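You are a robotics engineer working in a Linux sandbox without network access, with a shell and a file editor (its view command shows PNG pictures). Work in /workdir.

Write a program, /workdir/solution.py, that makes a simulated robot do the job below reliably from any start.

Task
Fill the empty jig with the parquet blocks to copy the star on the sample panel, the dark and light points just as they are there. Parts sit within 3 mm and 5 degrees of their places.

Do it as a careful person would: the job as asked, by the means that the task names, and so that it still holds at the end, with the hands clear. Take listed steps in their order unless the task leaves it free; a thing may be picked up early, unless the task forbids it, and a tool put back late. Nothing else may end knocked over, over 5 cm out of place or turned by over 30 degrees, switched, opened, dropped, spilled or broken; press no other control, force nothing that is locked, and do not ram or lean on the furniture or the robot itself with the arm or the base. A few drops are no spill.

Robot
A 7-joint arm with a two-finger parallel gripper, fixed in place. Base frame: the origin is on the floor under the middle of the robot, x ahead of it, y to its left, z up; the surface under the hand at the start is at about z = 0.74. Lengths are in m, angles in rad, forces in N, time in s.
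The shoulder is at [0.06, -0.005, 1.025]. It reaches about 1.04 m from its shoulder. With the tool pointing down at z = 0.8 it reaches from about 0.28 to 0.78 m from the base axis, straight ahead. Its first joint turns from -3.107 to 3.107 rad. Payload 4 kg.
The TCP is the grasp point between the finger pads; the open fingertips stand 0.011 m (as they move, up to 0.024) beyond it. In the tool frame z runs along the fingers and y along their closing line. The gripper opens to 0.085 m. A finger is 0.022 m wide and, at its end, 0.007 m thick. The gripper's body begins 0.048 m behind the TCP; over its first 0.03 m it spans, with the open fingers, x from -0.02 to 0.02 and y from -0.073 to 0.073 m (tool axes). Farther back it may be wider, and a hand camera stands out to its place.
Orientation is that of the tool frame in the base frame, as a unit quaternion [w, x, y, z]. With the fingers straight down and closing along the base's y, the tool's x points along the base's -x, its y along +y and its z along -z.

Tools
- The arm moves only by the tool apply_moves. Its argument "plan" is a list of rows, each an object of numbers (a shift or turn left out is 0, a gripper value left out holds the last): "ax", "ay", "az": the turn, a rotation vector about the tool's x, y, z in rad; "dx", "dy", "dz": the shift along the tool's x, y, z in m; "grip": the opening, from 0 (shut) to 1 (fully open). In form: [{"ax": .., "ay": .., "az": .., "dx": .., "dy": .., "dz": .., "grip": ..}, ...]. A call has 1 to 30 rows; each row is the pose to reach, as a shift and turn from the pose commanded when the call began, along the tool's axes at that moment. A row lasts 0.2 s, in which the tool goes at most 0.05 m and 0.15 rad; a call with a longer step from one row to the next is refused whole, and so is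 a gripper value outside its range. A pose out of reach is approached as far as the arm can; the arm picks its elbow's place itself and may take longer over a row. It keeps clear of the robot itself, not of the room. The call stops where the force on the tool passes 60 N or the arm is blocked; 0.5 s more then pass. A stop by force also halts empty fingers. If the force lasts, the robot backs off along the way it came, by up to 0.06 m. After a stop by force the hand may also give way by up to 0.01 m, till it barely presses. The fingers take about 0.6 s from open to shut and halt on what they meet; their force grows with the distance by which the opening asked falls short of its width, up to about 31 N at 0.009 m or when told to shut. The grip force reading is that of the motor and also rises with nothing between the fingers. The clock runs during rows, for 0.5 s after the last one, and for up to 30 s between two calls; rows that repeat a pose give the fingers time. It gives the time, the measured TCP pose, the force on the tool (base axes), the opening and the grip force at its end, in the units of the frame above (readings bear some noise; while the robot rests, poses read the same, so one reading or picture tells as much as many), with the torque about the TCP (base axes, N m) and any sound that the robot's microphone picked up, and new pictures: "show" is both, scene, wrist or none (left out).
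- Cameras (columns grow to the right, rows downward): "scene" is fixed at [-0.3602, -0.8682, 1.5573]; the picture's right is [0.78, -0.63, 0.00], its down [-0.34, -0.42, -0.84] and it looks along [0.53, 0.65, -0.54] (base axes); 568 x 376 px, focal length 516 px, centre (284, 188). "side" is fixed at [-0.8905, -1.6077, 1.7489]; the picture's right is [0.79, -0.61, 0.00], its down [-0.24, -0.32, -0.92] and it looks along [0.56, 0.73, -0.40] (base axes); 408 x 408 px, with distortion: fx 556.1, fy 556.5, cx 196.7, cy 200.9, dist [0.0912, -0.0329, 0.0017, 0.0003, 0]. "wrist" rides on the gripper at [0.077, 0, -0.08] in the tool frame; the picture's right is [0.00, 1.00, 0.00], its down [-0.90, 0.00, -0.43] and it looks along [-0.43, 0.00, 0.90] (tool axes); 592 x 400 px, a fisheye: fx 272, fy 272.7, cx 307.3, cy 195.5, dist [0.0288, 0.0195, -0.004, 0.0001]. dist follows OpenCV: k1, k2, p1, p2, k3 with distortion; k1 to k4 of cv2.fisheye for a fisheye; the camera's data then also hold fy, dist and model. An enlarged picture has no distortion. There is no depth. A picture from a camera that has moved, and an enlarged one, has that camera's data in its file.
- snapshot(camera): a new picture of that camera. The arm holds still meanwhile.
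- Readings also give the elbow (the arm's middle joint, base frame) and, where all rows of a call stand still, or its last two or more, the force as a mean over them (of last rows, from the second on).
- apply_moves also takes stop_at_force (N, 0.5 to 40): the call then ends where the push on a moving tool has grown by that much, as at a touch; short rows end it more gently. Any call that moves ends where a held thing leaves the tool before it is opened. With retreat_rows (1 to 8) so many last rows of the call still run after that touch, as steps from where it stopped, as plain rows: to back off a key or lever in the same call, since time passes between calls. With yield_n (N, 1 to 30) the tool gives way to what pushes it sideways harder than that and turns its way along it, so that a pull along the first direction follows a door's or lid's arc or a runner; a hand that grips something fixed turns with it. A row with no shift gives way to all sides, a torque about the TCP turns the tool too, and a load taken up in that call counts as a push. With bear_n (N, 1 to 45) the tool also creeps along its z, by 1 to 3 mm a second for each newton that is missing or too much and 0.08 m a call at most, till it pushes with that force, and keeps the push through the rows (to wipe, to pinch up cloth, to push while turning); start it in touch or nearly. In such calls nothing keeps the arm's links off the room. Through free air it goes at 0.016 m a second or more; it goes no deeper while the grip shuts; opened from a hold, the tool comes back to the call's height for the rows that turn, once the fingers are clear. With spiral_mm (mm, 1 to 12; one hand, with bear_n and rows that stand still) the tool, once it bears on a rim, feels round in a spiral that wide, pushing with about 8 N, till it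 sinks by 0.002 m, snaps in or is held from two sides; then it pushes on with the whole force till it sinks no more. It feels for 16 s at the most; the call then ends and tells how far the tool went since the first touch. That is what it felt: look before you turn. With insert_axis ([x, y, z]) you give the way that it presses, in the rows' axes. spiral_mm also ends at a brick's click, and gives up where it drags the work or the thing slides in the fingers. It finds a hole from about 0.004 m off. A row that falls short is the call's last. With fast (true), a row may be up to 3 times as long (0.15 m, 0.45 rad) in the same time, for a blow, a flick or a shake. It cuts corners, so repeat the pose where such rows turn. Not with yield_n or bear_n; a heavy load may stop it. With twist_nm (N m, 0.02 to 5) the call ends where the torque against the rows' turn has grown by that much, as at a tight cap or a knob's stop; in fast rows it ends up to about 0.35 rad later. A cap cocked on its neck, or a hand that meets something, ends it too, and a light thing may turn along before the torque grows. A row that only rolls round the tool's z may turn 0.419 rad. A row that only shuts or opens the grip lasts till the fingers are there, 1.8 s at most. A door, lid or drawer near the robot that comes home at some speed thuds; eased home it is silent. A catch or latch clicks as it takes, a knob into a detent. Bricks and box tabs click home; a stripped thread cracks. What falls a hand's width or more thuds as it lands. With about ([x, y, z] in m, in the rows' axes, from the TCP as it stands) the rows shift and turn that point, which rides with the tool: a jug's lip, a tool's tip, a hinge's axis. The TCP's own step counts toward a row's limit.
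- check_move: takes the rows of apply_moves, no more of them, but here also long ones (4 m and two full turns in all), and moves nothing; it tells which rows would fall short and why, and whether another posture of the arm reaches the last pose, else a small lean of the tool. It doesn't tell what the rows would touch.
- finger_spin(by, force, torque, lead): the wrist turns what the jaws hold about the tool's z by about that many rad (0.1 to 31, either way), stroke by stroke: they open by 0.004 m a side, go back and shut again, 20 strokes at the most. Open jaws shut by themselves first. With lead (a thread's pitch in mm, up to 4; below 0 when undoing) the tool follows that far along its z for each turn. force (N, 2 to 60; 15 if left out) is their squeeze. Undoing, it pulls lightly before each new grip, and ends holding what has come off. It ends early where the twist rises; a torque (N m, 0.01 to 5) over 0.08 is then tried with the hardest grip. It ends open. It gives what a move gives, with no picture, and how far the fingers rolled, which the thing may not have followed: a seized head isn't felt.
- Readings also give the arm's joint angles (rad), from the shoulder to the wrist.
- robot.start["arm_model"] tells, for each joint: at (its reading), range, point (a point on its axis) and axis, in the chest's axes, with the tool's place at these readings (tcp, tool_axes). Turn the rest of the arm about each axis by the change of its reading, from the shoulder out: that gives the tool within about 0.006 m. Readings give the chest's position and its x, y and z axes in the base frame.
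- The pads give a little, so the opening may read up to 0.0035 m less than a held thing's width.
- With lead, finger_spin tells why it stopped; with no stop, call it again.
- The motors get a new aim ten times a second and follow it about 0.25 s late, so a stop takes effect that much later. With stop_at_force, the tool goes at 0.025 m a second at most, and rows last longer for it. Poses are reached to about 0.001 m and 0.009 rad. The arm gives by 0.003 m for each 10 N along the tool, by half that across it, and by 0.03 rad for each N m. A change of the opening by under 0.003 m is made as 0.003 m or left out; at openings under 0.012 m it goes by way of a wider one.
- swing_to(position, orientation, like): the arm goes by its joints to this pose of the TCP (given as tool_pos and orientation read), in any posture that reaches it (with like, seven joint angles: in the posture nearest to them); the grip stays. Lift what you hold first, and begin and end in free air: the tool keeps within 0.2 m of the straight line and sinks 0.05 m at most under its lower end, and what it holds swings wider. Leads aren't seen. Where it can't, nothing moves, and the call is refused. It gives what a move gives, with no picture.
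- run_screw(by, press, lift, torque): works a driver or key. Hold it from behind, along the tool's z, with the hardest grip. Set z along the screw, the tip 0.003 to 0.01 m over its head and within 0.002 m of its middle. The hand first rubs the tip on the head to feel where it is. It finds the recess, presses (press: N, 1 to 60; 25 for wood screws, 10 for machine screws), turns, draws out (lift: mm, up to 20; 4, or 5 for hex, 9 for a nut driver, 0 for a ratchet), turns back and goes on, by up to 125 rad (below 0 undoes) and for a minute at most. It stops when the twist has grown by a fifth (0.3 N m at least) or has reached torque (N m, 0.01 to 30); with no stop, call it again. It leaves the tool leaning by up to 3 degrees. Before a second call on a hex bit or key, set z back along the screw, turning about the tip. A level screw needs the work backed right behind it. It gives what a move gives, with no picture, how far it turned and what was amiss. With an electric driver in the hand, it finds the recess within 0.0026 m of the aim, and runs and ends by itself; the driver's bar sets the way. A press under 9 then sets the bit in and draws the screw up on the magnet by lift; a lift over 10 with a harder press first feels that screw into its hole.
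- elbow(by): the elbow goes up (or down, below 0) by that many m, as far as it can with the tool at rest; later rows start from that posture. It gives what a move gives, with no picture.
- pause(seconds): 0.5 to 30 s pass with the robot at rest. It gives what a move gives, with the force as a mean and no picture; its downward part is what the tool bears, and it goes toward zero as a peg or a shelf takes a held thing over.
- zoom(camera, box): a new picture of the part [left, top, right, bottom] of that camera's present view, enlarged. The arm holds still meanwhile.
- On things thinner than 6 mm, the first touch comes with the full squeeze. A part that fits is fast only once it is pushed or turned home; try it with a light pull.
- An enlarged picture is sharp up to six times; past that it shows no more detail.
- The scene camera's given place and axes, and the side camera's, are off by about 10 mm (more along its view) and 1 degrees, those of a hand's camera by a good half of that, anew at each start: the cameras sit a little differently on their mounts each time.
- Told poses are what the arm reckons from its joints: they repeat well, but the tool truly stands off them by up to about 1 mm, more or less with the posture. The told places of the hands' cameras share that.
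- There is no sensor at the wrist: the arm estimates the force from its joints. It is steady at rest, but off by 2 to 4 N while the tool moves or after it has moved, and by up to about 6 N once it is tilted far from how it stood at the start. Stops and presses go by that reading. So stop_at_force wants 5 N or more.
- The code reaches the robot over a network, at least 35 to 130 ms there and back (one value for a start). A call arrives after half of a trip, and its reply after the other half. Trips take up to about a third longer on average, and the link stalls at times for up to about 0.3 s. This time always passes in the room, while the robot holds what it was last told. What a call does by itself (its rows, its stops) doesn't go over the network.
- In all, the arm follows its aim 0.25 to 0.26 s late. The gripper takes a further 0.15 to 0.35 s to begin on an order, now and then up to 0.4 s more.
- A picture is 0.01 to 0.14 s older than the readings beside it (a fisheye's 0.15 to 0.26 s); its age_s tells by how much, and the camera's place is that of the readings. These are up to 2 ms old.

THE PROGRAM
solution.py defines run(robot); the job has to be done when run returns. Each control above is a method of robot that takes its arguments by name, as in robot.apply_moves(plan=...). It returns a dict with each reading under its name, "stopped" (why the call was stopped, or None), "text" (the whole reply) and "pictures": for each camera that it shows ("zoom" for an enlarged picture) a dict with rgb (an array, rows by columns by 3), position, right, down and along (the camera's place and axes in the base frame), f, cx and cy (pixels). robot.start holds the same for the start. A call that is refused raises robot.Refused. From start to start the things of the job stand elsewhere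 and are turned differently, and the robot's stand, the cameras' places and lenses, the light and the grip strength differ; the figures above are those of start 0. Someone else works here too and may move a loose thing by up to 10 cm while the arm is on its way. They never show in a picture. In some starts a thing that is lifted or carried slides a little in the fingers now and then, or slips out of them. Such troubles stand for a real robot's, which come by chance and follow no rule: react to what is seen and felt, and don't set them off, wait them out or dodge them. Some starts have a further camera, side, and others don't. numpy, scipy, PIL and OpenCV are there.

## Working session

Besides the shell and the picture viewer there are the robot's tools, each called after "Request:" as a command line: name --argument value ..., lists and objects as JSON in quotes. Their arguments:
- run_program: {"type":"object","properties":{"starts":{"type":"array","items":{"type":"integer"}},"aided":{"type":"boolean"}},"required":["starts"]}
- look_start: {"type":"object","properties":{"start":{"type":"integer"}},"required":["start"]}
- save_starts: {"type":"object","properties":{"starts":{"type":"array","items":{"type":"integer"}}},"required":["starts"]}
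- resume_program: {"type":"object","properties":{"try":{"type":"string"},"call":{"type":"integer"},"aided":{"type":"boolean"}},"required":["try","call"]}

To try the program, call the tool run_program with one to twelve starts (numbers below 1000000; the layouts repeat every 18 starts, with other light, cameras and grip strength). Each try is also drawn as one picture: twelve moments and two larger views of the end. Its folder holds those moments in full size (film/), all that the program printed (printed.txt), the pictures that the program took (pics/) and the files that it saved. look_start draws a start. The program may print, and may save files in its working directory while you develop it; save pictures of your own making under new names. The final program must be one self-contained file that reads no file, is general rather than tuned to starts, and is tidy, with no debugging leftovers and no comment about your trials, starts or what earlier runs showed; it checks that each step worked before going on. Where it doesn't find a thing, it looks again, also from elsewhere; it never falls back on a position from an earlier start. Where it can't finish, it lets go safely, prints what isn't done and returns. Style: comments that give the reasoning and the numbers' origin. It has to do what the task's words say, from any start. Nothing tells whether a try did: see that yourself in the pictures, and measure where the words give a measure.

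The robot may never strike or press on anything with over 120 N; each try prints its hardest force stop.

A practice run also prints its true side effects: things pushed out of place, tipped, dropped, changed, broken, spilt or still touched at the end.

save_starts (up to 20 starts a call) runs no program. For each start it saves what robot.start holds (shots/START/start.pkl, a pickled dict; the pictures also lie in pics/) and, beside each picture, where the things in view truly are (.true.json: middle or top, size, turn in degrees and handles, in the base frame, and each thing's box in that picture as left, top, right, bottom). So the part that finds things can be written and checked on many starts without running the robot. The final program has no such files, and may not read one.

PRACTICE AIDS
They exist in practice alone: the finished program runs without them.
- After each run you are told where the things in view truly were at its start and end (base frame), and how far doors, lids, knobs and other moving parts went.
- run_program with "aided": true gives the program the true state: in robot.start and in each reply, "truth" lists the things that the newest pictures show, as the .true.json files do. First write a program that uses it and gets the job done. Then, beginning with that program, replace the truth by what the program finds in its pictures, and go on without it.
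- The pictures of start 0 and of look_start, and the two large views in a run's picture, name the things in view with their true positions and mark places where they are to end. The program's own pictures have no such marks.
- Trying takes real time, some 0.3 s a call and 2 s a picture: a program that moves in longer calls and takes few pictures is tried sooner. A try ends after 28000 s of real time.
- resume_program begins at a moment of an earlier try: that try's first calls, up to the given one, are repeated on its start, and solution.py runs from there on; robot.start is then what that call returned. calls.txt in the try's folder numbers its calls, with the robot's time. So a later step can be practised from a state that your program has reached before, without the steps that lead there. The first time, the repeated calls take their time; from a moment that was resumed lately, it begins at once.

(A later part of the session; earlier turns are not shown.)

Request:
run_program --starts '[29,30,31,32,33,34,35,36]'

```text
start 29: the program ran to its end; ended at 907 s after 798 calls; force stops 0; side effects: none; picture: runs/022_start29/film.png
truly, at the start (base frame, m): walnut diamond middle [0.245, 0.542, 0.751], turned -47.0 degrees; maple diamond middle [0.336, 0.183, 0.751], turned 112.0 degrees; walnut diamond middle [0.586, 0.105, 0.751], turned 145.0 degrees; maple diamond middle [0.43, 0.087, 0.751], turned -111.0 degrees; walnut diamond middle [0.296, 0.429, 0.751], turned 123.0 degrees; maple diamond middle [0.644, 0.202, 0.751], turned 71.0 degrees; walnut diamond middle [0.757, 0.175, 0.751], turned 131.0 degrees; maple diamond middle [0.152, 0.319, 0.751], turned 69.0 degrees; oak triangle middle [0.354, 0.37, 0.751], turned 165.0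 degrees; oak triangle middle [0.703, 0.11, 0.751], turned -136.0 degrees; oak triangle middle [0.124, 0.44, 0.751], turned 79.0 degrees; oak triangle middle [0.626, -0.011, 0.751], turned -127.0 degrees; oak square middle [0.399, 0.491, 0.751], turned 0.0 degrees; oak square middle [0.522, 0.016, 0.751], turned -50.0 degrees; oak square middle [0.293, 0.281, 0.751], turned 77.0 degrees; oak square middle [0.724, 0.268, 0.751], turned -123.0 degrees
truly, at the end (base frame, m): walnut diamond middle [0.479, 0.309, 0.763], turned -22.0 degrees; maple diamond middle [0.417, 0.246, 0.763], turned 113.0 degrees; walnut diamond middle [0.505, 0.246, 0.763], turned 69.0 degrees; maple diamond middle [0.478, 0.22, 0.763], turned -157.0 degrees; walnut diamond middle [0.417, 0.283, 0.763], turned -112.0 degrees; maple diamond middle [0.443, 0.308, 0.763], turned 23.0 degrees; walnut diamond middle [0.442, 0.219, 0.763], turned -22.0 degrees; maple diamond middle [0.506, 0.284, 0.763], turned 112.0 degrees; oak triangle middle [0.41, 0.215, 0.763], turned -135.0 degrees; oak triangle middle [0.513, 0.214, 0.763], turned -45.0 degrees; oak triangle middle [0.412, 0.315, 0.763], turned 135.0 degrees; oak triangle middle [0.511, 0.315, 0.763], turned 45.0 degrees; oak square middle [0.461, 0.353, 0.763], turned 135.0 degrees; oak square middle [0.462, 0.175, 0.763], turned 46.0 degrees; oak square middle [0.372, 0.264, 0.763], turned -135.0 degrees; oak square middle [0.551, 0.264, 0.763], turned 135.0 degrees
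Setback: the fingers did not get hold of the triangle block.
Setback: a light block slipped out of the fingers.
Setback: the fingers did not get hold of the light block.
Setback: no free way for the hand.
Done: all sixteen blocks lie in their places.
laid 16 calls 798 pics 300 secs 1509

start 30: the program ran to its end; ended at 721 s after 579 calls; force stops 0; side effects: none; picture: runs/022_start30/film.png
truly, at the start (base frame, m): walnut diamond middle [0.66, 0.539, 0.751], turned -60.0 degrees; maple diamond middle [0.565, 0.016, 0.751], turned 123.0 degrees; walnut diamond middle [0.353, 0.133, 0.751], turned 178.0 degrees; maple diamond middle [0.389, 0.449, 0.751], turned 174.0 degrees; walnut diamond middle [0.387, 0.566, 0.751], turned -178.0 degrees; maple diamond middle [0.475, -0.188, 0.751], turned 76.0 degrees; walnut diamond middle [0.632, -0.149, 0.751], turned -18.0 degrees; maple diamond middle [0.512, 0.602, 0.751], turned -112.0 degrees; oak triangle middle [0.633, 0.319, 0.751], turned 6.0 degrees; oak triangle middle [0.534, -0.08, 0.751], turned 100.0 degrees; oak triangle middle [0.354, 0.247, 0.751], turned -143.0 degrees; oak triangle middle [0.797, 0.077, 0.751], turned -149.0 degrees; oak square middle [0.534, 0.389, 0.751], turned 169.0 degrees; oak square middle [0.68, 0.087, 0.751], turned -73.0 degrees; oak square middle [0.488, 0.496, 0.751], turned 78.0 degrees; oak square middle [0.391, -0.096, 0.751], turned 146.0 degrees
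truly, at the end (base frame, m): walnut diamond middle [0.495, 0.253, 0.763], turned 23.0 degrees; maple diamond middle [0.494, 0.164, 0.763], turned 159.0 degrees; walnut diamond middle [0.468, 0.191, 0.763], turned -68.0 degrees; maple diamond middle [0.469, 0.228, 0.763], turned 68.0 degrees; walnut diamond middle [0.558, 0.229, 0.763], turned -67.0 degrees; maple diamond middle [0.557, 0.192, 0.763], turned 67.0 degrees; walnut diamond middle [0.531, 0.166, 0.763], turned -156.0 degrees; maple diamond middle [0.532, 0.255, 0.763], turned -21.0 degrees; oak triangle middle [0.513, 0.281, 0.763], turned 90.0 degrees; oak triangle middle [0.514, 0.138, 0.763], turned -90.0 degrees; oak triangle middle [0.442, 0.21, 0.763], turned 180.0 degrees; oak triangle middle [0.584, 0.209, 0.763], turned 0.0 degrees; oak square middle [0.576, 0.273, 0.763], turned -90.0 degrees; oak square middle [0.576, 0.146, 0.763], turned -90.0 degrees; oak square middle [0.45, 0.273, 0.763], turned 0.0 degrees; oak square middle [0.45, 0.146, 0.763], turned -90.0 degrees
Setback: the fingers did not get hold of the triangle block.
Done: all sixteen blocks lie in their places.
laid 16 calls 579 pics 172 secs 1154

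start 31: the program ran to its end; ended at 714 s after 621 calls; force stops 0; side effects: none; picture: runs/022_start31/film.png
truly, at the start (base frame, m): walnut diamond middle [0.174, 0.55, 0.751], turned -41.0 degrees; maple diamond middle [0.482, 0.053, 0.751], turned 8.0 degrees; walnut diamond middle [0.353, 0.182, 0.751], turned 103.0 degrees; maple diamond middle [0.061, 0.531, 0.751], turned 135.0 degrees; walnut diamond middle [0.112, 0.414, 0.751], turned 19.0 degrees; maple diamond middle [0.502, 0.195, 0.751], turned 117.0 degrees; walnut diamond middle [0.566, 0.125, 0.751], turned 167.0 degrees; maple diamond middle [-0.004, 0.704, 0.751], turned 70.0 degrees; oak triangle middle [0.138, 0.806, 0.751], turned 0.0 degrees; oak triangle middle [0.509, 0.309, 0.751], turned -51.0 degrees; oak triangle middle [0.117, 0.668, 0.751], turned 37.0 degrees; oak triangle middle [0.627, 0.416, 0.751], turned 65.0 degrees; oak square middle [0.255, 0.637, 0.751], turned 26.0 degrees; oak square middle [0.249, 0.255, 0.751], turned 57.0 degrees; oak square middle [0.19, 0.722, 0.751], turned 175.0 degrees; oak square middle [0.338, 0.293, 0.751], turned 95.0 degrees
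truly, at the end (base frame, m): walnut diamond middle [0.239, 0.459, 0.763], turned 67.0 degrees; maple diamond middle [0.33, 0.458, 0.763], turned -67.0 degrees; walnut diamond middle [0.33, 0.422, 0.763], turned 68.0 degrees; maple diamond middle [0.242, 0.422, 0.763], turned 112.0 degrees; walnut diamond middle [0.266, 0.395, 0.763], turned 157.0 degrees; maple diamond middle [0.304, 0.397, 0.763], turned 23.0 degrees; walnut diamond middle [0.303, 0.485, 0.763], turned 158.0 degrees; maple diamond middle [0.266, 0.484, 0.763], turned -158.0 degrees; oak triangle middle [0.234, 0.391, 0.763], turned -135.0 degrees; oak triangle middle [0.335, 0.39, 0.763], turned -45.0 degrees; oak triangle middle [0.234, 0.491, 0.763], turned 135.0 degrees; oak triangle middle [0.335, 0.492, 0.763], turned 45.0 degrees; oak square middle [0.285, 0.53, 0.763], turned -135.0 degrees; oak square middle [0.195, 0.441, 0.763], turned -135.0 degrees; oak square middle [0.374, 0.441, 0.763], turned 135.0 degrees; oak square middle [0.285, 0.351, 0.763], turned 135.0 degrees
Setback: a square block slipped out of the fingers.
Setback: a triangle block slipped out of the fingers.
Setback: the fingers did not get hold of the dark block.
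Done: all sixteen blocks lie in their places.
laid 16 calls 621 pics 202 secs 1171

start 32: the program ran to its end; ended at 694 s after 601 calls; force stops 0; side effects: none; picture: runs/022_start32/film.png
truly, at the start (base frame, m): walnut diamond middle [0.618, 0.336, 0.751], turned 151.0 degrees; maple diamond middle [0.595, 0.0, 0.751], turned -101.0 degrees; walnut diamond middle [0.47, -0.016, 0.751], turned -100.0 degrees; maple diamond middle [0.462, 0.208, 0.751], turned -137.0 degrees; walnut diamond middle [0.725, 0.453, 0.751], turned -165.0 degrees; maple diamond middle [0.508, -0.134, 0.751], turned -75.0 degrees; walnut diamond middle [0.514, -0.238, 0.751], turned -93.0 degrees; maple diamond middle [0.473, 0.416, 0.751], turned 73.0 degrees; oak triangle middle [0.465, 0.064, 0.751], turned -42.0 degrees; oak triangle middle [0.618, -0.123, 0.751], turned -12.0 degrees; oak triangle middle [0.532, 0.539, 0.751], turned -14.0 degrees; oak triangle middle [0.684, -0.23, 0.751], turned -41.0 degrees; oak square middle [0.856, 0.33, 0.751], turned -23.0 degrees; oak square middle [0.807, -0.122, 0.751], turned -153.0 degrees; oak square middle [0.611, 0.438, 0.751], turned -31.0 degrees; oak square middle [0.708, -0.083, 0.751], turned 97.0 degrees
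truly, at the end (base frame, m): walnut diamond middle [0.595, 0.205, 0.763], turned 24.0 degrees; maple diamond middle [0.594, 0.116, 0.763], turned -22.0 degrees; walnut diamond middle [0.567, 0.142, 0.763], turned 112.0 degrees; maple diamond middle [0.569, 0.179, 0.763], turned 68.0 degrees; walnut diamond middle [0.66, 0.179, 0.763], turned 112.0 degrees; maple diamond middle [0.656, 0.143, 0.763], turned -113.0 degrees; walnut diamond middle [0.631, 0.116, 0.763], turned -157.0 degrees; maple diamond middle [0.632, 0.204, 0.763], turned 158.0 degrees; oak triangle middle [0.542, 0.162, 0.763], turned -180.0 degrees; oak triangle middle [0.613, 0.089, 0.763], turned -90.0 degrees; oak triangle middle [0.614, 0.231, 0.763], turned 90.0 degrees; oak triangle middle [0.684, 0.159, 0.763], turned 0.0 degrees; oak square middle [0.55, 0.097, 0.763], turned -90.0 degrees; oak square middle [0.676, 0.223, 0.763], turned -90.0 degrees; oak square middle [0.55, 0.223, 0.763], turned -90.0 degrees; oak square middle [0.676, 0.097, 0.763], turned 0.0 degrees
Done: all sixteen blocks lie in their places.
laid 16 calls 601 pics 191 secs 1164

start 33: the program ran to its end; ended at 723 s after 590 calls; force stops 0; side effects: none; picture: runs/022_start33/film.png
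truly, at the start (base frame, m): walnut diamond middle [0.362, 0.417, 0.751], turned -6.0 degrees; maple diamond middle [0.295, 0.059, 0.751], turned 86.0 degrees; walnut diamond middle [0.349, -0.149, 0.751], turned -54.0 degrees; maple diamond middle [0.32, 0.237, 0.751], turned -156.0 degrees; walnut diamond middle [0.564, 0.507, 0.751], turned -2.0 degrees; maple diamond middle [0.438, -0.128, 0.751], turned -3.0 degrees; walnut diamond middle [0.38, -0.274, 0.751], turned 112.0 degrees; maple diamond middle [0.371, 0.542, 0.751], turned -88.0 degrees; oak triangle middle [0.66, 0.364, 0.751], turned 140.0 degrees; oak triangle middle [0.433, 0.009, 0.751], turned 50.0 degrees; oak triangle middle [0.455, 0.381, 0.751], turned -31.0 degrees; oak triangle middle [0.537, -0.214, 0.751], turned 128.0 degrees; oak square middle [0.538, 0.352, 0.751], turned 177.0 degrees; oak square middle [0.572, -0.053, 0.751], turned -112.0 degrees; oak square middle [0.64, 0.484, 0.751], turned -143.0 degrees; oak square middle [0.668, -0.088, 0.751], turned 75.0 degrees
truly, at the end (base frame, m): walnut diamond middle [0.444, 0.205, 0.763], turned 23.0 degrees; maple diamond middle [0.507, 0.141, 0.763], turned -112.0 degrees; walnut diamond middle [0.481, 0.116, 0.763], turned 23.0 degrees; maple diamond middle [0.42, 0.178, 0.763], turned -112.0 degrees; walnut diamond middle [0.508, 0.179, 0.763], turned 112.0 degrees; maple diamond middle [0.444, 0.116, 0.763], turned 158.0 degrees; walnut diamond middle [0.418, 0.142, 0.763], turned -68.0 degrees; maple diamond middle [0.481, 0.205, 0.763], turned -23.0 degrees; oak triangle middle [0.534, 0.161, 0.763], turned 0.0 degrees; oak triangle middle [0.463, 0.089, 0.763], turned -90.0 degrees; oak triangle middle [0.463,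 0.231, 0.763], turned 90.0 degrees; oak triangle middle [0.392, 0.161, 0.763], turned 180.0 degrees; oak square middle [0.526, 0.223, 0.763], turned -90.0 degrees; oak square middle [0.526, 0.097, 0.763], turned 90.0 degrees; oak square middle [0.4, 0.223, 0.763], turned 0.0 degrees; oak square middle [0.4, 0.097, 0.763], turned 0.0 degrees
Setback: a square block slipped out of the fingers.
Setback: a square block slipped out of the fingers.
Done: all sixteen blocks lie in their places.
laid 16 calls 590 pics 173 secs 1157

start 34: the program ran to its end; ended at 705 s after 590 calls; force stops 0; side effects: none; picture: runs/022_start34/film.png
truly, at the start (base frame, m): walnut diamond middle [0.418, 0.415, 0.751], turned -87.0 degrees; maple diamond middle [0.636, 0.206, 0.751], turned 15.0 degrees; walnut diamond middle [0.332, 0.243, 0.751], turned -50.0 degrees; maple diamond middle [0.384, 0.489, 0.751], turned -93.0 degrees; walnut diamond middle [0.367, 0.552, 0.751], turned -99.0 degrees; maple diamond middle [0.588, 0.08, 0.751], turned 86.0 degrees; walnut diamond middle [0.371, 0.12, 0.751], turned 63.0 degrees; maple diamond middle [0.342, 0.642, 0.751], turned -149.0 degrees; oak triangle middle [0.365, 0.342, 0.751], turned 4.0 degrees; oak triangle middle [0.581, -0.006, 0.751], turned 162.0 degrees; oak triangle middle [0.755, 0.419, 0.751], turned -129.0 degrees; oak triangle middle [0.445, -0.1, 0.751], turned -66.0 degrees; oak square middle [0.532, 0.44, 0.751], turned 83.0 degrees; oak square middle [0.721, 0.028, 0.751], turned -163.0 degrees; oak square middle [0.574, 0.595, 0.751], turned 145.0 degrees; oak square middle [0.398, -0.004, 0.751], turned -173.0 degrees
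truly, at the end (base frame, m): walnut diamond middle [0.495, 0.304, 0.763], turned -158.0 degrees; maple diamond middle [0.495, 0.216, 0.763], turned -22.0 degrees; walnut diamond middle [0.469, 0.242, 0.763], turned 112.0 degrees; maple diamond middle [0.469, 0.278, 0.763], turned 67.0 degrees; walnut diamond middle [0.558, 0.278, 0.763], turned 112.0 degrees; maple diamond middle [0.556, 0.242, 0.763], turned -112.0 degrees; walnut diamond middle [0.531, 0.214, 0.763], turned -158.0 degrees; maple diamond middle [0.532, 0.305, 0.763], turned -23.0 degrees; oak triangle middle [0.442, 0.261, 0.763], turned -180.0 degrees; oak triangle middle [0.512, 0.189, 0.763], turned -90.0 degrees; oak triangle middle [0.513, 0.331, 0.763], turned 90.0 degrees; oak triangle middle [0.584, 0.259, 0.763], turned 0.0 degrees; oak square middle [0.576, 0.323, 0.763], turned 180.0 degrees; oak square middle [0.576, 0.197, 0.763], turned -180.0 degrees; oak square middle [0.45, 0.323, 0.763], turned -90.0 degrees; oak square middle [0.45, 0.197, 0.763], turned 90.0 degrees
Setback: the fingers did not get hold of the light block.
Setback: the fingers did not get hold of the light block.
Done: all sixteen blocks lie in their places.
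laid 16 calls 590 pics 191 secs 1185

start 35: the program ran to its end; ended at 630 s after 555 calls; force stops 0; side effects: none; picture: runs/022_start35/film.png
truly, at the start (base frame, m): walnut diamond middle [0.271, 0.226, 0.751], turned -111.0 degrees; maple diamond middle [0.381, 0.127, 0.751], turned -141.0 degrees; walnut diamond middle [0.579, 0.116, 0.751], turned 54.0 degrees; maple diamond middle [0.45, 0.651, 0.751], turned -76.0 degrees; walnut diamond middle [0.17, 0.38, 0.751], turned 148.0 degrees; maple diamond middle [0.616, -0.052, 0.751], turned -70.0 degrees; walnut diamond middle [0.811, 0.132, 0.751], turned 100.0 degrees; maple diamond middle [0.229, 0.505, 0.751], turned 124.0 degrees; oak triangle middle [0.309, 0.333, 0.751], turned 102.0 degrees; oak triangle middle [0.475, 0.057, 0.751], turned -151.0 degrees; oak triangle middle [0.279, 0.437, 0.751], turned -49.0 degrees; oak triangle middle [0.729, -0.083, 0.751], turned 154.0 degrees; oak square middle [0.545, 0.547, 0.751], turned -15.0 degrees; oak square middle [0.683, 0.06, 0.751], turned -18.0 degrees; oak square middle [0.438, 0.477, 0.751], turned 61.0 degrees; oak square middle [0.658, 0.151, 0.751], turned 133.0 degrees
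truly, at the end (base frame, m): walnut diamond middle [0.418, 0.283, 0.763], turned 68.0 degrees; maple diamond middle [0.418, 0.246, 0.763], turned 112.0 degrees; walnut diamond middle [0.506, 0.245, 0.763], turned 67.0 degrees; maple diamond middle [0.506, 0.281, 0.763], turned -68.0 degrees; walnut diamond middle [0.443, 0.218, 0.763], turned 157.0 degrees; maple diamond middle [0.481, 0.219, 0.763], turned -157.0 degrees; walnut diamond middle [0.481, 0.309, 0.763], turned 159.0 degrees; maple diamond middle [0.444, 0.309, 0.763], turned -156.0 degrees; oak triangle middle [0.411, 0.314, 0.763], turned 135.0 degrees; oak triangle middle [0.513, 0.214, 0.763], turned -45.0 degrees; oak triangle middle [0.411, 0.214, 0.763], turned -135.0 degrees; oak triangle middle [0.513, 0.314, 0.763], turned 45.0 degrees; oak square middle [0.372, 0.264, 0.763], turned 45.0 degrees; oak square middle [0.462, 0.174, 0.763], turned -45.0 degrees; oak square middle [0.462, 0.353, 0.763], turned 45.0 degrees; oak square middle [0.551, 0.264, 0.763], turned 45.0 degrees
Done: all sixteen blocks lie in their places.
laid 16 calls 555 pics 172 secs 1048

start 36: the program ran to its end; ended at 669 s after 572 calls; force stops 0; side effects: none; picture: runs/022_start36/film.png
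truly, at the start (base frame, m): walnut diamond middle [0.446, 0.192, 0.751], turned 77.0 degrees; maple diamond middle [0.449, -0.183, 0.751], turned -165.0 degrees; walnut diamond middle [0.413, -0.415, 0.751], turned -118.0 degrees; maple diamond middle [0.326, 0.269, 0.751], turned -74.0 degrees; walnut diamond middle [0.306, -0.013, 0.751], turned -153.0 degrees; maple diamond middle [0.336, -0.217, 0.751], turned -96.0 degrees; walnut diamond middle [0.302, -0.412, 0.751], turned 7.0 degrees; maple diamond middle [0.455, 0.367, 0.751], turned 92.0 degrees; oak triangle middle [0.559, 0.138, 0.751], turned 43.0 degrees; oak triangle middle [0.632, -0.158, 0.751], turned 169.0 degrees; oak triangle middle [0.68, 0.203, 0.751], turned -126.0 degrees; oak triangle middle [0.517, -0.342, 0.751], turned -179.0 degrees; oak square middle [0.694, 0.317, 0.751], turned -23.0 degrees; oak square middle [0.549, -0.157, 0.751], turned 41.0 degrees; oak square middle [0.593, 0.352, 0.751], turned -149.0 degrees; oak square middle [0.727, -0.18, 0.751], turned 142.0 degrees
truly, at the end (base frame, m): walnut diamond middle [0.444, 0.054, 0.763], turned -157.0 degrees; maple diamond middle [0.445, -0.034, 0.763], turned -23.0 degrees; walnut diamond middle [0.481, -0.035, 0.763], turned -158.0 degrees; maple diamond middle [0.481, 0.054, 0.763], turned -22.0 degrees; walnut diamond middle [0.509, 0.028, 0.763], turned -67.0 degrees; maple diamond middle [0.419, 0.028, 0.763], turned 66.0 degrees; walnut diamond middle [0.418, -0.009, 0.763], turned 113.0 degrees; maple diamond middle [0.508, -0.008, 0.763], turned -113.0 degrees; oak triangle middle [0.392, 0.01, 0.763], turned 180.0 degrees; oak triangle middle [0.463, -0.061, 0.763], turned -90.0 degrees; oak triangle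 middle [0.463, 0.081, 0.763], turned 90.0 degrees; oak triangle middle [0.534, 0.009, 0.763], turned 0.0 degrees; oak square middle [0.4, -0.053, 0.763], turned -90.0 degrees; oak square middle [0.526, -0.054, 0.763], turned 0.0 degrees; oak square middle [0.4, 0.073, 0.763], turned -90.0 degrees; oak square middle [0.526, 0.073, 0.763], turned 180.0 degrees
Done: all sixteen blocks lie in their places.
laid 16 calls 572 pics 172 secs 1094
```

```bash
cd /workdir && for s in 29 30 31 34; do echo == $s; grep -n -B7 -A3 "TROUBLE" runs/022_start$s/trace.txt | cut -c1-190 | grep -v "settle <"; done
```

```text
== 29
116-[220|p46] grip < 85.0 85.1
117-[221|p47] measure_jig < q0.99 [-0.22  0.21  0.04  0.08  0.14 -0.34]
118-[222|p48] inspect < 3:(-0.4,0.2,-0.0) minq 1.0 err 0.50 proud []
119-[224|p49] look_again < triangle@[-114.43  362.66] -> 0.4 n=9 
120-[224|p49] take > triangle@[-114.12  362.5 ] c0.15 upFalse st[ 0.13  0.44  0.78 -0.2   0.03  0.15] open52
122-[226|p49] STOPPED stopped in row 6: the force on the tool changed by as much as was asked; th at [126.9 437.9 781.6] F [1.8, 1.5, 3.4] w 0.0525
123:[226|p49] step TROUBLE the fingers did not get hold of the triangle block
124-[227|p49] hunt > 0 ['triangle'] [-114.12  362.5 ]
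125-[229|p49] grip < 85.0 85.1
126-[234|p52] hunt < [] n=9
--
206-[364|p94] look_again < light@[  85.74 -172.99] -> 0.6 n=5 
207-[364|p94] take > light@[  85.2  -172.65] c0.00 upTrue st[ 0.64  0.2   0.78  2.42  0.   -0.  ] open52
209-[367|p94] grip < 24.0 35.8
210-[369|p94] take < w35.8 held [ 0.    0.   15.12] y-22.50 t0.00
211-[369|p94] lay > slot 15 light
212-[370|p94] STOPPED stopped in row 20: the held thing left the tool; the commanded pose is now  at [508.3 282.  825.2] F [0.7, 1.2, 0.8] w 0.024
213:[370|p94] step TROUBLE a light block slipped out of the fingers
214-[371|p94] hunt > 0 ['light'] [ 46.53 -26.26]
215-[373|p94] grip < 85.0 84.8
216-[378|p97] find_stray < 0.87 light@[ 40.04 -27.  ] z767.2 t63.6
--
235-[414|p111] hunt < [] n=5
236-[416|p112] measure_stray < q1.0 light@[-19.3  -43.71] z774.0 t0.0
237-[416|p112] look_again < light@[-19.27 -43.7 ] z774.0 t0.0 -> 0.0 n=5 
238-[416|p112] take > light@[-19.3  -43.71] z774.0 t0.0 c1.81 upFalse st[ 0.47  0.23  0.79  2.27 -0.47 -0.13] open59
240-[419|p112] grip < 24.0 26.9
241-[420|p112] grip < 58.8 58.9
242:[420|p112] step TROUBLE the fingers did not get hold of the light block
243-[421|p112] hunt > 0 ['light'] [-19.3  -43.71]
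244-[423|p112] grip < 85.0 85.1
245-[428|p115] find_stray < 0.85 light@[ 42.77 -10.21] z779.4 t40.6
246-[430|p116] measure_stray < q0.94 light@[ 42.58 -10.49] z780.4 t40.1
247-[430|p116] adopt < False
248-[430|p116] hunt < [] n=5
249:[431|p116] step TROUBLE no free way for the hand
250-[433|p117] measure_stray < q1.0 light@[42.13 -9.84] z780.6 t40.5
251-[433|p117] look_again < light@[ 42.58 -10.49] z780.4 t40.1 -> 0.8 n=5 
252-[433|p117] take > light@[42.13 -9.84] z780.6 t40.5 c1.45 upFalse st[ 0.49  0.28  0.79  0.9  -0.19 -0.5 ] open48
== 30
61-[123|p31] measure_jig < q0.99 [-0.09  0.53  0.12 -0.16  0.71  0.58]
62-[124|p32] inspect < 1:(0.3,-0.3,0.1) minq 1.0 err 0.35 proud []
63-[127|p33] look_again < triangle@[  21.46 -290.49] -> 0.6 n=12 
64-[127|p33] take > triangle@[  22.06 -290.28] c0.00 upTrue st[ 0.53 -0.08  0.78  0.18  0.   -0.  ] open52
66-[130|p33] grip < 23.5 23.0
67-[131|p33] grip < 51.8 52.5
68:[131|p33] step TROUBLE the fingers did not get hold of the triangle block
69-[132|p33] hunt > 0 ['triangle'] [  22.06 -290.28]
70-[134|p33] grip < 85.0 85.1
71-[140|p36] hunt < [] n=12
== 31
15-[50|p16] measure_jig < q1.0 [ 0.05 -0.49 -0.04  0.02 -0.12  0.25]
16-[51|p17] inspect < 0:(-0.3,-0.2,-0.0) minq 1.0 err 0.26 proud []
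17-[53|p18] look_again < square@[ -65.97 -141.73] -> 0.7 n=15 
18-[53|p18] take > square@[ -66.61 -141.93] c0.30 upTrue st[ 0.34  0.29  0.77  1.66  0.   -0.  ] open61
20-[56|p18] grip < 39.2 51.2
21-[58|p18] STOPPED stopped in row 2: the held thing left the tool; the commanded pose is now t at [338.2 294.5 823.5] F [0.1, 1.3, 0.7] w 0.0393
22:[58|p18] step TROUBLE a square block slipped out of the fingers
23-[59|p18] hunt > 0 ['square'] [ -66.58 -141.95]
24-[61|p18] grip < 85.0 85.2
25-[66|p21] hunt < [] n=15
--
72-[137|p37] measure_jig < q0.96 [-0.35 -0.09 -0.2   1.27  0.78 -0.21]
73-[138|p38] inspect < 7:(-0.9,0.5,-0.1) minq 0.55 err 0.32 proud []
74-[140|p39] look_again < triangle@[ 41.62 278.37] -> 1.1 n=12 
75-[140|p39] take > triangle@[ 42.57 279.02] c0.00 upTrue st[ 0.12  0.67  0.78  2.23  0.   -0.  ] open52
77-[143|p39] grip < 23.5 35.6
78-[145|p39] STOPPED stopped in row 2: the held thing left the tool; the commanded pose is now t at [116.3 668.2 825.8] F [-0.2, 2.3, 0.7] w 0.0231
79:[145|p39] step TROUBLE a triangle block slipped out of the fingers
80-[146|p39] STOPPED stopped in row 2: the held thing left the tool; the commanded pose is now t at [116.4 668.3 830.5] F [0.0, 0.4, -0.6] w 0.0231
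81-[146|p39] hunt > 0 ['triangle'] [ 42.58 279.03]
82-[148|p39] grip < 85.0 85.2
--
217-[370|p97] inspect < 13:(1.1,-1.3,-1.3) minq 1.0 err 0.63 proud []
218-[372|p98] look_again < dark@[-136.09 -228.7 ] -> 1.7 n=5 
219-[372|p98] take > dark@[-136.09 -230.4 ] c0.00 upTrue st[ 0.35  0.18  0.78  2.98  0.   -0.  ] open52
221-[375|p98] grip < 24.0 36.0
222-[376|p98] STOPPED stopped in row 3: the held thing left the tool; the commanded pose is now t at [351.8 182.8 787.8] F [-0.7, 0.9, -0.5] w 0.0241
223-[377|p98] grip < 52.0 52.0
224:[377|p98] step TROUBLE the fingers did not get hold of the dark block
225-[378|p98] hunt > 0 ['dark'] [-136.09 -230.4 ]
226-[381|p98] grip < 85.0 85.2
227-[388|p101] hunt < [] n=5
== 34
240-[396|p91] measure_jig < q0.99 [ 0.   -0.12 -0.   -0.4  -0.07  0.29]
241-[410|p105] inspect < 0:(-0.2,0.0,-0.0) 1:(0.5,-0.1,0.1) 2:(0.4,0.4,-0.0) 3:(-0.3,0.3,0.0) 4:(-0.2,-1.0,-0.1) 5:(0.1,-0.1,-0.1) 6:(0.3,1.0,-0.1) 7:(-0.6,0.4,0.1) 8:(-0.1,0.1,-0.6) 9:(0.6,
242-[412|p106] look_again < light@[122.63 -53.65] -> 0.2 n=2 
243-[412|p106] take > light@[122.75 -53.48] c1.67 upFalse st[ 0.64  0.21  0.78  2.57 -0.09  0.23] open66
245-[415|p106] grip < 24.0 22.4
246-[416|p106] grip < 65.9 66.3
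247:[416|p106] step TROUBLE the fingers did not get hold of the light block
248-[417|p106] hunt > 0 ['light'] [122.75 -53.48]
249-[419|p106] grip < 85.0 85.3
250-[424|p109] hunt < [] n=2
--
253-[443|p125] look_again < light@[123.62 -61.58] -> 0.7 n=2 
254-[443|p125] take > light@[123.03 -61.18] c1.67 upFalse st[ 0.64  0.2   0.78  2.74 -0.13  0.21] open66
255-[444|p125] grip < 65.9 66.3
257-[448|p125] STOPPED stopped in row 1: the held thing left the tool; the commanded pose is now t at [645.  203.3 784.4] F [-1.1, 0.4, 0.2] w 0.0252
258-[448|p125] grip < 24.0 25.2
259-[449|p125] grip < 65.9 65.5
260:[449|p125] step TROUBLE the fingers did not get hold of the light block
261-[450|p125] hunt > 0 ['light'] [123.03 -61.18]
262-[452|p125] grip < 85.0 85.3
263-[457|p128] hunt < [] n=2
```

View /workdir/runs/022_start29/film.png

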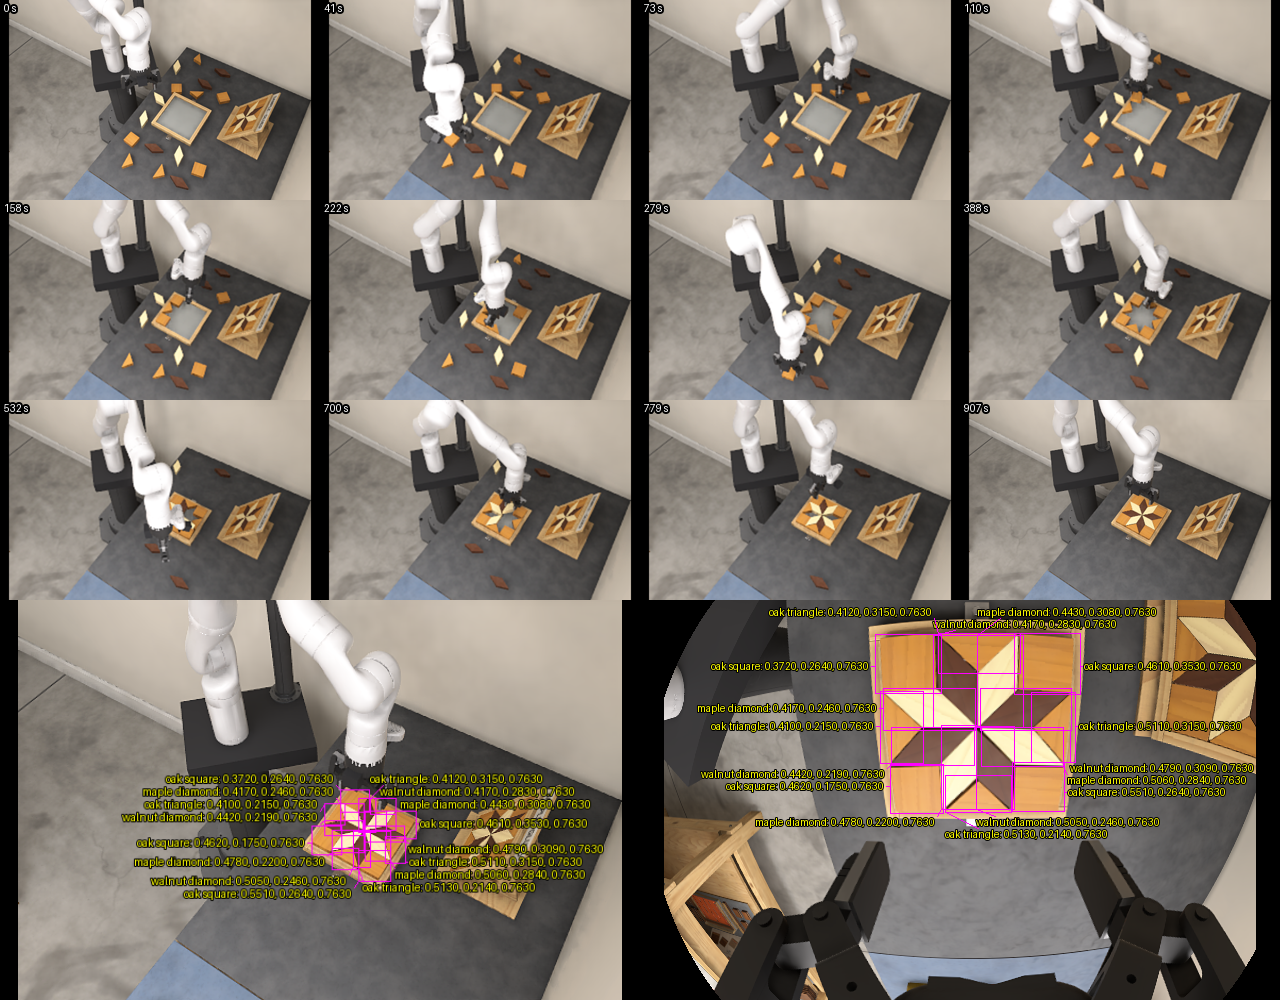

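```bash
cd /workdir && cat > dev/check.py <<'E'
"""check.py < lines 'start: x y yaw; ...' (mm, deg; order d l d l d l d l t t t t s s s s)"""
import sys,numpy as np
for line in sys.stdin:
    if ':' not in line: continue
    s,rest=line.split(':'); P=np.array([list(map(float,p.split())) for p in rest.split(';')])
    c=P[12:,:2].mean(0); d=P[12:,:2]-c
    yaw=np.angle(np.exp(4j*(np.arctan2(d[:,1],d[:,0])-np.pi/4)).mean())/4; yaw=np.radians(round(np.degrees(yaw)/45)*45)
    R=np.array([[np.cos(yaw),np.sin(yaw)],[-np.sin(yaw),np.cos(yaw)]]); Q=(P[:,:2]-c)@R.T; A=P[:,2]-np.degrees(yaw)
    w=lambda a,p:(a+p/2)%p-p/2
    err=[];ang=[];used=set()
    for i,(q,a) in enumerate(zip(Q,A)):
        k='dl'[i%2] if i<8 else 't' if i<12 else 's'
        r,a0={'d':(48.04,22.5),'l':(48.04,67.5),'t':(70.47,0),'s':(88.77,45)}[k]
        th=a0+90*round((np.degrees(np.arctan2(q[1],q[0]))-a0)/90); used.add((k,th%360))
        err.append(np.hypot(*(q-r*np.array([np.cos(np.radians(th)),np.sin(np.radians(th))]))))
        ang.append(abs({'t':w(a-th,360),'s':w(a,90)}.get(k,w(a-th-90,180))))
    print(s,'places',len(used),'max mm %.1f (#%d)'%(max(err),np.argmax(err)),'max deg %.1f'%max(ang),'jig yaw',np.degrees(yaw))
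E
python3 dev/check.py <<'E'
29: 479 309 -22;417 246 113;505 246 69;478 220 -157;417 283 -112;443 308 23;442 219 -22;506 284 112;410 215 -135;513 214 -45;412 315 135;511 315 45;461 353 135;462 175 46;372 264 -135;551 264 135
30: 495 253 23;494 164 159;468 191 -68;469 228 68;558 229 -67;557 192 67;531 166 -156;532 255 -21;513 281 90;514 138 -90;442 210 180;584 209 0;576 273 -90;576 146 -90;450 273 0;450 146 -90
31: 239 459 67;330 458 -67;330 422 68;242 422 112;266 395 157;304 397 23;303 485 158;266 484 -158;234 391 -135;335 390 -45;234 491 135;335 492 45;285 530 -135;195 441 -135;374 441 135;285 351 135
32: 595 205 24;594 116 -22;567 142 112;569 179 68;660 179 112;656 143 -113;631 116 -157;632 204 158;542 162 -180;613 89 -90;614 231 90;684 159 0;550 97 -90;676 223 -90;550 223 -90;676 97 0
33: 444 205 23;507 141 -112;481 116 23;420 178 -112;508 179 112;444 116 158;418 142 -68;481 205 -23;534 161 0;463 89 -90;463 231 90;392 161 180;526 223 -90;526 97 90;400 223 0;400 97 0
34: 495 304 -158;495 216 -22;469 242 112;469 278 67;558 278 112;556 242 -112;531 214 -158;532 305 -23;442 261 -180;512 189 -90;513 331 90;584 259 0;576 323 180;576 197 -180;450 323 -90;450 197 90
35: 418 283 68;418 246 112;506 245 67;506 281 -68;443 218 157;481 219 -157;481 309 159;444 309 -156;411 314 135;513 214 -45;411 214 -135;513 314 45;372 264 45;462 174 -45;462 353 45;551 264 45
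36: 444 54 -157;445 -34 -23;481 -35 -158;481 54 -22;509 28 -67;419 28 66;418 -9 113;508 -8 -113;392 10 180;463 -61 -90;463 81 90;534 9 0;400 -53 -90;526 -54 0;400 73 -90;526 73 180
E
sed -n 126,135p runs/022_start29/trace.txt | cut -c1-200; echo; sed -n 71,80p runs/022_start30/trace.txt | cut -c1-200; echo; sed -n 225,240p runs/022_start34/trace.txt | cut -c1-200;  sed -n 263,285p runs/022_start34/trace.txt | cut -c1-200; grep -c correct runs/022_*/trace.txt; for s in 29 30 31 32 33 34 35 36; do tail -1 runs/022_start$s/trace.txt | cut -c1-420; done
```

```text
29 places 16 max mm 1.9 (#3) max deg 1.5 jig yaw -45.0
30 places 16 max mm 1.4 (#9) max deg 1.5 jig yaw 0.0
31 places 16 max mm 1.7 (#3) max deg 0.5 jig yaw 45.0
32 places 16 max mm 2.7 (#4) max deg 1.5 jig yaw 0.0
33 places 16 max mm 1.4 (#3) max deg 0.5 jig yaw 0.0
34 places 16 max mm 1.7 (#6) max deg 0.5 jig yaw 0.0
35 places 16 max mm 1.5 (#11) max deg 1.5 jig yaw 45.0
36 places 16 max mm 1.6 (#4) max deg 1.5 jig yaw 0.0
[234|p52] hunt < [] n=9
[237|p53] measure_jig < q1.0 [ 0.14  0.39 -0.15 -0.25 -0.41  0.32]
[244|p60] inspect < 0:(-0.5,-0.4,-0.2) 1:(0.4,-0.5,-0.0) 2:(0.3,0.0,0.1) 3:(-0.6,-0.1,-0.1) 4:(-0.5,-0.9,-0.1) 6:(0.3,1.5,-0.1) 7:(0.8,0.1,0.1) minq 0.82 err 0.54 proud []
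[247|p61] look_again < triangle@[-164.96  363.16] -> 0.5 n=9 
[247|p61] take > triangle@[-164.56  362.94] c0.15 upFalse st[ 0.09  0.4   0.78 -0.19  0.03  0.15] open52
[249|p61] settle < True miss [0.22 0.53 0.31] F[-0.5  2.2  2.3]
[251|p61] grip < 23.5 35.5
[253|p61] take < w35.5 held [-0.46 -0.   13.65] y-90.00 t8.59
[258|p61] grip < 44.5 44.5
[259|p61] park < triangle@[-100.  300.] []

[140|p36] hunt < [] n=12
[145|p37] measure_jig < q1.0 [ 0.14  0.42  0.09 -0.12  0.68  0.67]
[149|p41] inspect < 0:(-0.4,-0.1,-0.3) 1:(0.3,-0.3,0.0) 3:(-0.4,0.2,-0.0) 6:(0.3,0.9,-0.1) minq 0.97 err 0.34 proud []
[153|p42] look_again < triangle@[ -50.32 -254.64] -> 0.5 n=12 
[153|p42] take > triangle@[ -50.38 -255.13] c0.00 upTrue st[ 0.46 -0.05  0.78 -0.03  0.   -0.  ] open52
[154|p42] settle < True miss [ 0.14 -0.18  0.28] F[-1.9  0.8 -0.8]
[156|p42] grip < 23.5 35.5
[158|p42] take < w35.5 held [ 0.    0.   13.68] y-90.00 t0.00
[158|p42] lay > slot 7 triangle
[161|p43] measure_held < True q1.0 [ 0.53  0.51 13.2 ] y-89.81 t0.00 w35.5

[372|p85] take < w35.9 held [ 0.    0.   15.12] y-22.50 t0.00
[372|p85] lay > slot 8 dark
[374|p86] measure_held < True q1.0 [ 0.96  0.01 14.77] y-22.61 t0.00 w35.9
[376|p87] measure_jig < q1.0 [ 0.37  0.06  0.31 -0.08 -0.42  0.42]
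[379|p87] settle < True miss [-0.18 -0.24 -0.2 ] F[-0.8  2.3  0.1]
[381|p88] measure_held < True q1.0 [ 1.19 -0.13 14.61] y-22.70 t0.00 w35.9
[383|p88] grip < 44.9 45.2
[384|p88] insert < True aim [0.29 0.08] F[-2.   1.9  1.3]
[384|p88] lay < True [0.36 0.26] 0.49
[386|p88] grip < 85.0 85.3
[387|p89] measure_jig < q0.99 [-0.09 -0.3  -0.18 -0.27 -0.03  0.11]
[388|p90] inspect < 8:(-1.5,1.0,-0.8) minq 1.0 err 0.58 proud []
[388|p90] correct > slot 8 err 0.52 proud False to [0.29 0.08]
[388|p90] drag > [43.36 19.55 12.  ] by [ 2.28 -1.09  0.  ] tw 0.014
[395|p90] grip < 85.0 85.3
[396|p91] measure_jig < q0.99 [ 0.   -0.12 -0.   -0.4  -0.07  0.29]
[457|p128] hunt < [] n=2
[459|p129] measure_jig < q0.99 [-0.26 -0.1   0.25 -0.2   0.22 -1.23]
[473|p143] inspect < 0:(-0.2,-0.0,0.2) 1:(0.6,-0.2,0.1) 2:(0.6,0.2,0.1) 3:(-0.1,0.3,0.1) 4:(-0.0,-0.9,-0.3) 5:(0.2,-0.1,-0.0) 6:(0.4,1.0,0.1) 7:(-0.3,0.3,0.1) 8:(0.2,0.3,-0.7) 9:(0.6,-1.1,-0.7) 10:(0.
[475|p144] look_again < light@[125.46 -70.98] -> 0.7 n=2 
[475|p144] take > light@[125.99 -71.41] c0.86 upFalse st[ 0.64  0.18  0.78 -0.5   0.   -0.  ] open51
[476|p144] grip < 51.3 51.2
[477|p144] settle < True miss [0.18 0.28 0.62] F[-1.1  1.2  1.3]
[479|p144] grip < 24.0 36.9
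[481|p144] take < w36.9 held [-6.89 -1.25 13.62] y-147.19 t0.00
[486|p144] grip < 45.4 45.2
[487|p144] park < light@[  40. -180.] []
[489|p144] grip < 52.0 52.0
[490|p145] look_again < light@[  40. -180.] -> 5.5 n=2 
[490|p145] take > light@[  44.59 -183.1 ] c0.01 upTrue st[ 0.56  0.08  0.78 -0.54  0.   -0.  ] open52
[491|p145] settle < True miss [ 0.21 -0.05 -0.18] F[-0.9  1.   1.6]
[493|p145] grip < 24.0 35.9
[495|p145] take < w35.9 held [ 0.    0.   15.12] y-157.50 t0.00
[495|p145] lay > slot 14 light
[497|p146] measure_held < True q0.99 [ 0.14 -0.09 14.74] y-157.60 t0.00 w35.9
[499|p147] measure_jig < q1.0 [ 0.05 -0.09 -0.06  0.06 -0.    0.33]
[506|p147] settle < True miss [-0.09  0.57 -0.02] F[-2.2  1.   1.2]
[508|p148] measure_held < True q1.0 [ 0.28 -0.1  14.63] y-157.67 t0.00 w35.9
[510|p148] grip < 44.9 45.2
runs/022_start29/trace.txt:6
runs/022_start30/trace.txt:2
runs/022_start31/trace.txt:3
runs/022_start32/trace.txt:4
runs/022_start33/trace.txt:1
runs/022_start34/trace.txt:1
runs/022_start35/trace.txt:3
runs/022_start36/trace.txt:3
[798|p300] inspect < 0:(-0.9,-0.2,0.1) 1:(0.3,-0.2,0.1) 2:(0.7,0.7,1.0) 3:(-0.4,0.2,0.2) 4:(-0.4,1.7,0.0) 5:(0.2,-0.4,0.3) 6:(0.3,1.8,0.0) 7:(1.0,0.5,-0.2) 8:(-0.9,0.7,0.3) 9:(0.0,0.3,0.6) 10:(-1.3,0.6,0.0) 11:(-0.6,1.2,1.2) 12:(-0.7,-0.2,0.2) 13:(0.7,0.9,0.2) 14:(-0.4,2.3,0.2) 15:(0.4,1.1,-0.4) minq 0.92 err 0.64 proud []
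[579|p172] inspect < 0:(-0.2,-0.3,-0.1) 1:(0.4,-0.3,0.2) 2:(0.4,0.2,-0.1) 3:(-0.3,0.2,0.1) 4:(-0.2,-0.6,-0.0) 5:(-0.7,-0.4,0.0) 6:(0.5,0.5,0.2) 7:(1.1,0.4,0.0) 8:(0.4,0.7,-0.1) 9:(0.4,-1.6,0.8) 10:(0.2,0.2,-0.4) 11:(-0.9,0.9,2.0) 12:(0.0,0.4,1.0) 13:(0.8,-0.6,0.3) 14:(-0.5,-0.8,1.6) 15:(-1.5,0.8,-0.6) minq 0.99 err 0.49 proud []
[621|p202] inspect < 0:(-0.4,-0.4,-0.0) 1:(0.3,-0.5,-0.0) 2:(0.5,0.2,0.1) 3:(-0.4,0.2,0.1) 4:(-0.3,0.6,-0.0) 5:(-0.4,-0.4,0.0) 6:(0.5,0.5,0.1) 7:(-0.7,0.3,0.2) 8:(-0.5,0.6,-0.2) 9:(-0.9,0.4,-0.6) 10:(-0.6,-0.4,-0.1) 11:(-0.0,-0.4,0.1) 12:(-1.4,-0.7,-0.7) 13:(1.5,-1.0,-0.9) 14:(0.9,0.9,0.0) 15:(-0.4,-1.0,0.2) minq 0.62 err 0.49 proud []
[601|p191] inspect < 0:(-0.5,-0.4,-0.0) 1:(0.4,-0.5,0.1) 2:(0.5,0.4,0.3) 3:(-0.5,0.2,-0.1) 4:(-0.4,-0.6,-0.2) 5:(0.5,-0.6,0.1) 6:(0.4,1.6,0.1) 7:(-0.2,0.4,0.1) 8:(1.4,0.4,-0.1) 9:(0.2,-0.0,1.5) 10:(-1.3,0.0,-0.2) 11:(-0.4,1.2,0.6) 12:(-0.1,-0.8,0.6) 13:(1.2,0.0,0.6) 14:(-0.5,1.3,0.7) 15:(-1.7,1.6,-0.1) minq 0.58 err 0.69 proud []
[590|p173] inspect < 0:(-0.3,-0.0,-0.0) 1:(0.5,-0.1,0.2) 2:(0.4,0.3,0.1) 3:(-0.3,0.2,0.0) 4:(-0.2,0.8,0.0) 5:(-0.1,-0.1,-0.0) 6:(0.3,1.0,-0.1) 7:(0.4,0.5,0.5) 8:(0.2,0.6,-0.7) 9:(-0.3,0.4,0.2) 10:(0.2,0.9,0.2) 11:(-0.7,0.4,1.0) 12:(-0.5,0.2,-0.6) 13:(1.6,-0.3,0.1) 14:(0.1,1.2,0.7) 15:(-0.6,0.2,0.2) minq 0.99 err 0.38 proud []
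[590|p191] inspect < 0:(-0.3,-0.1,0.1) 1:(0.4,-0.3,0.2) 2:(0.4,0.3,0.1) 3:(-0.3,0.2,-0.0) 4:(-0.4,-1.1,-0.2) 5:(-0.0,-0.2,-0.0) 6:(0.2,0.8,-0.0) 7:(-0.6,0.3,0.0) 8:(0.0,0.1,-0.4) 9:(0.2,-1.0,-0.6) 10:(0.6,0.8,-0.5) 11:(-0.1,-0.9,-0.1) 12:(0.7,-0.4,0.1) 13:(0.7,-0.4,-0.7) 14:(0.8,0.8,0.1) 15:(-1.8,0.4,0.7) minq 0.81 err 0.49 proud []
[555|p172] inspect < 0:(-0.2,-0.2,0.1) 1:(0.4,-0.3,0.1) 2:(0.4,0.3,-0.3) 3:(-0.3,0.2,0.1) 4:(-0.3,-1.1,0.1) 5:(-0.1,-0.3,-0.0) 6:(0.4,1.2,0.2) 7:(0.9,0.4,-0.1) 8:(0.7,-0.1,1.2) 9:(0.7,-0.4,0.6) 10:(-0.4,-0.1,-1.1) 11:(-0.3,0.1,0.2) 12:(0.8,-1.1,1.0) 13:(0.8,-0.3,-0.7) 14:(0.4,0.2,0.8) 15:(-1.2,-0.4,-0.1) minq 0.95 err 0.41 proud []
[572|p172] inspect < 0:(-0.3,-0.2,-0.1) 1:(0.3,-0.3,0.1) 2:(0.4,0.4,-0.1) 3:(-0.4,0.1,-0.1) 4:(-0.4,-0.6,-0.1) 5:(-0.2,-0.2,-0.0) 6:(0.4,0.1,-0.1) 7:(0.3,0.4,-0.3) 8:(0.9,0.1,-0.3) 9:(-0.1,-0.5,0.5) 10:(-0.1,-0.5,0.4) 11:(-0.4,0.0,-0.3) 12:(-0.5,-0.6,1.0) 13:(0.6,-0.1,-1.2) 14:(0.5,1.2,-0.5) 15:(-0.3,0.3,0.0) minq 0.97 err 0.47 proud []
```

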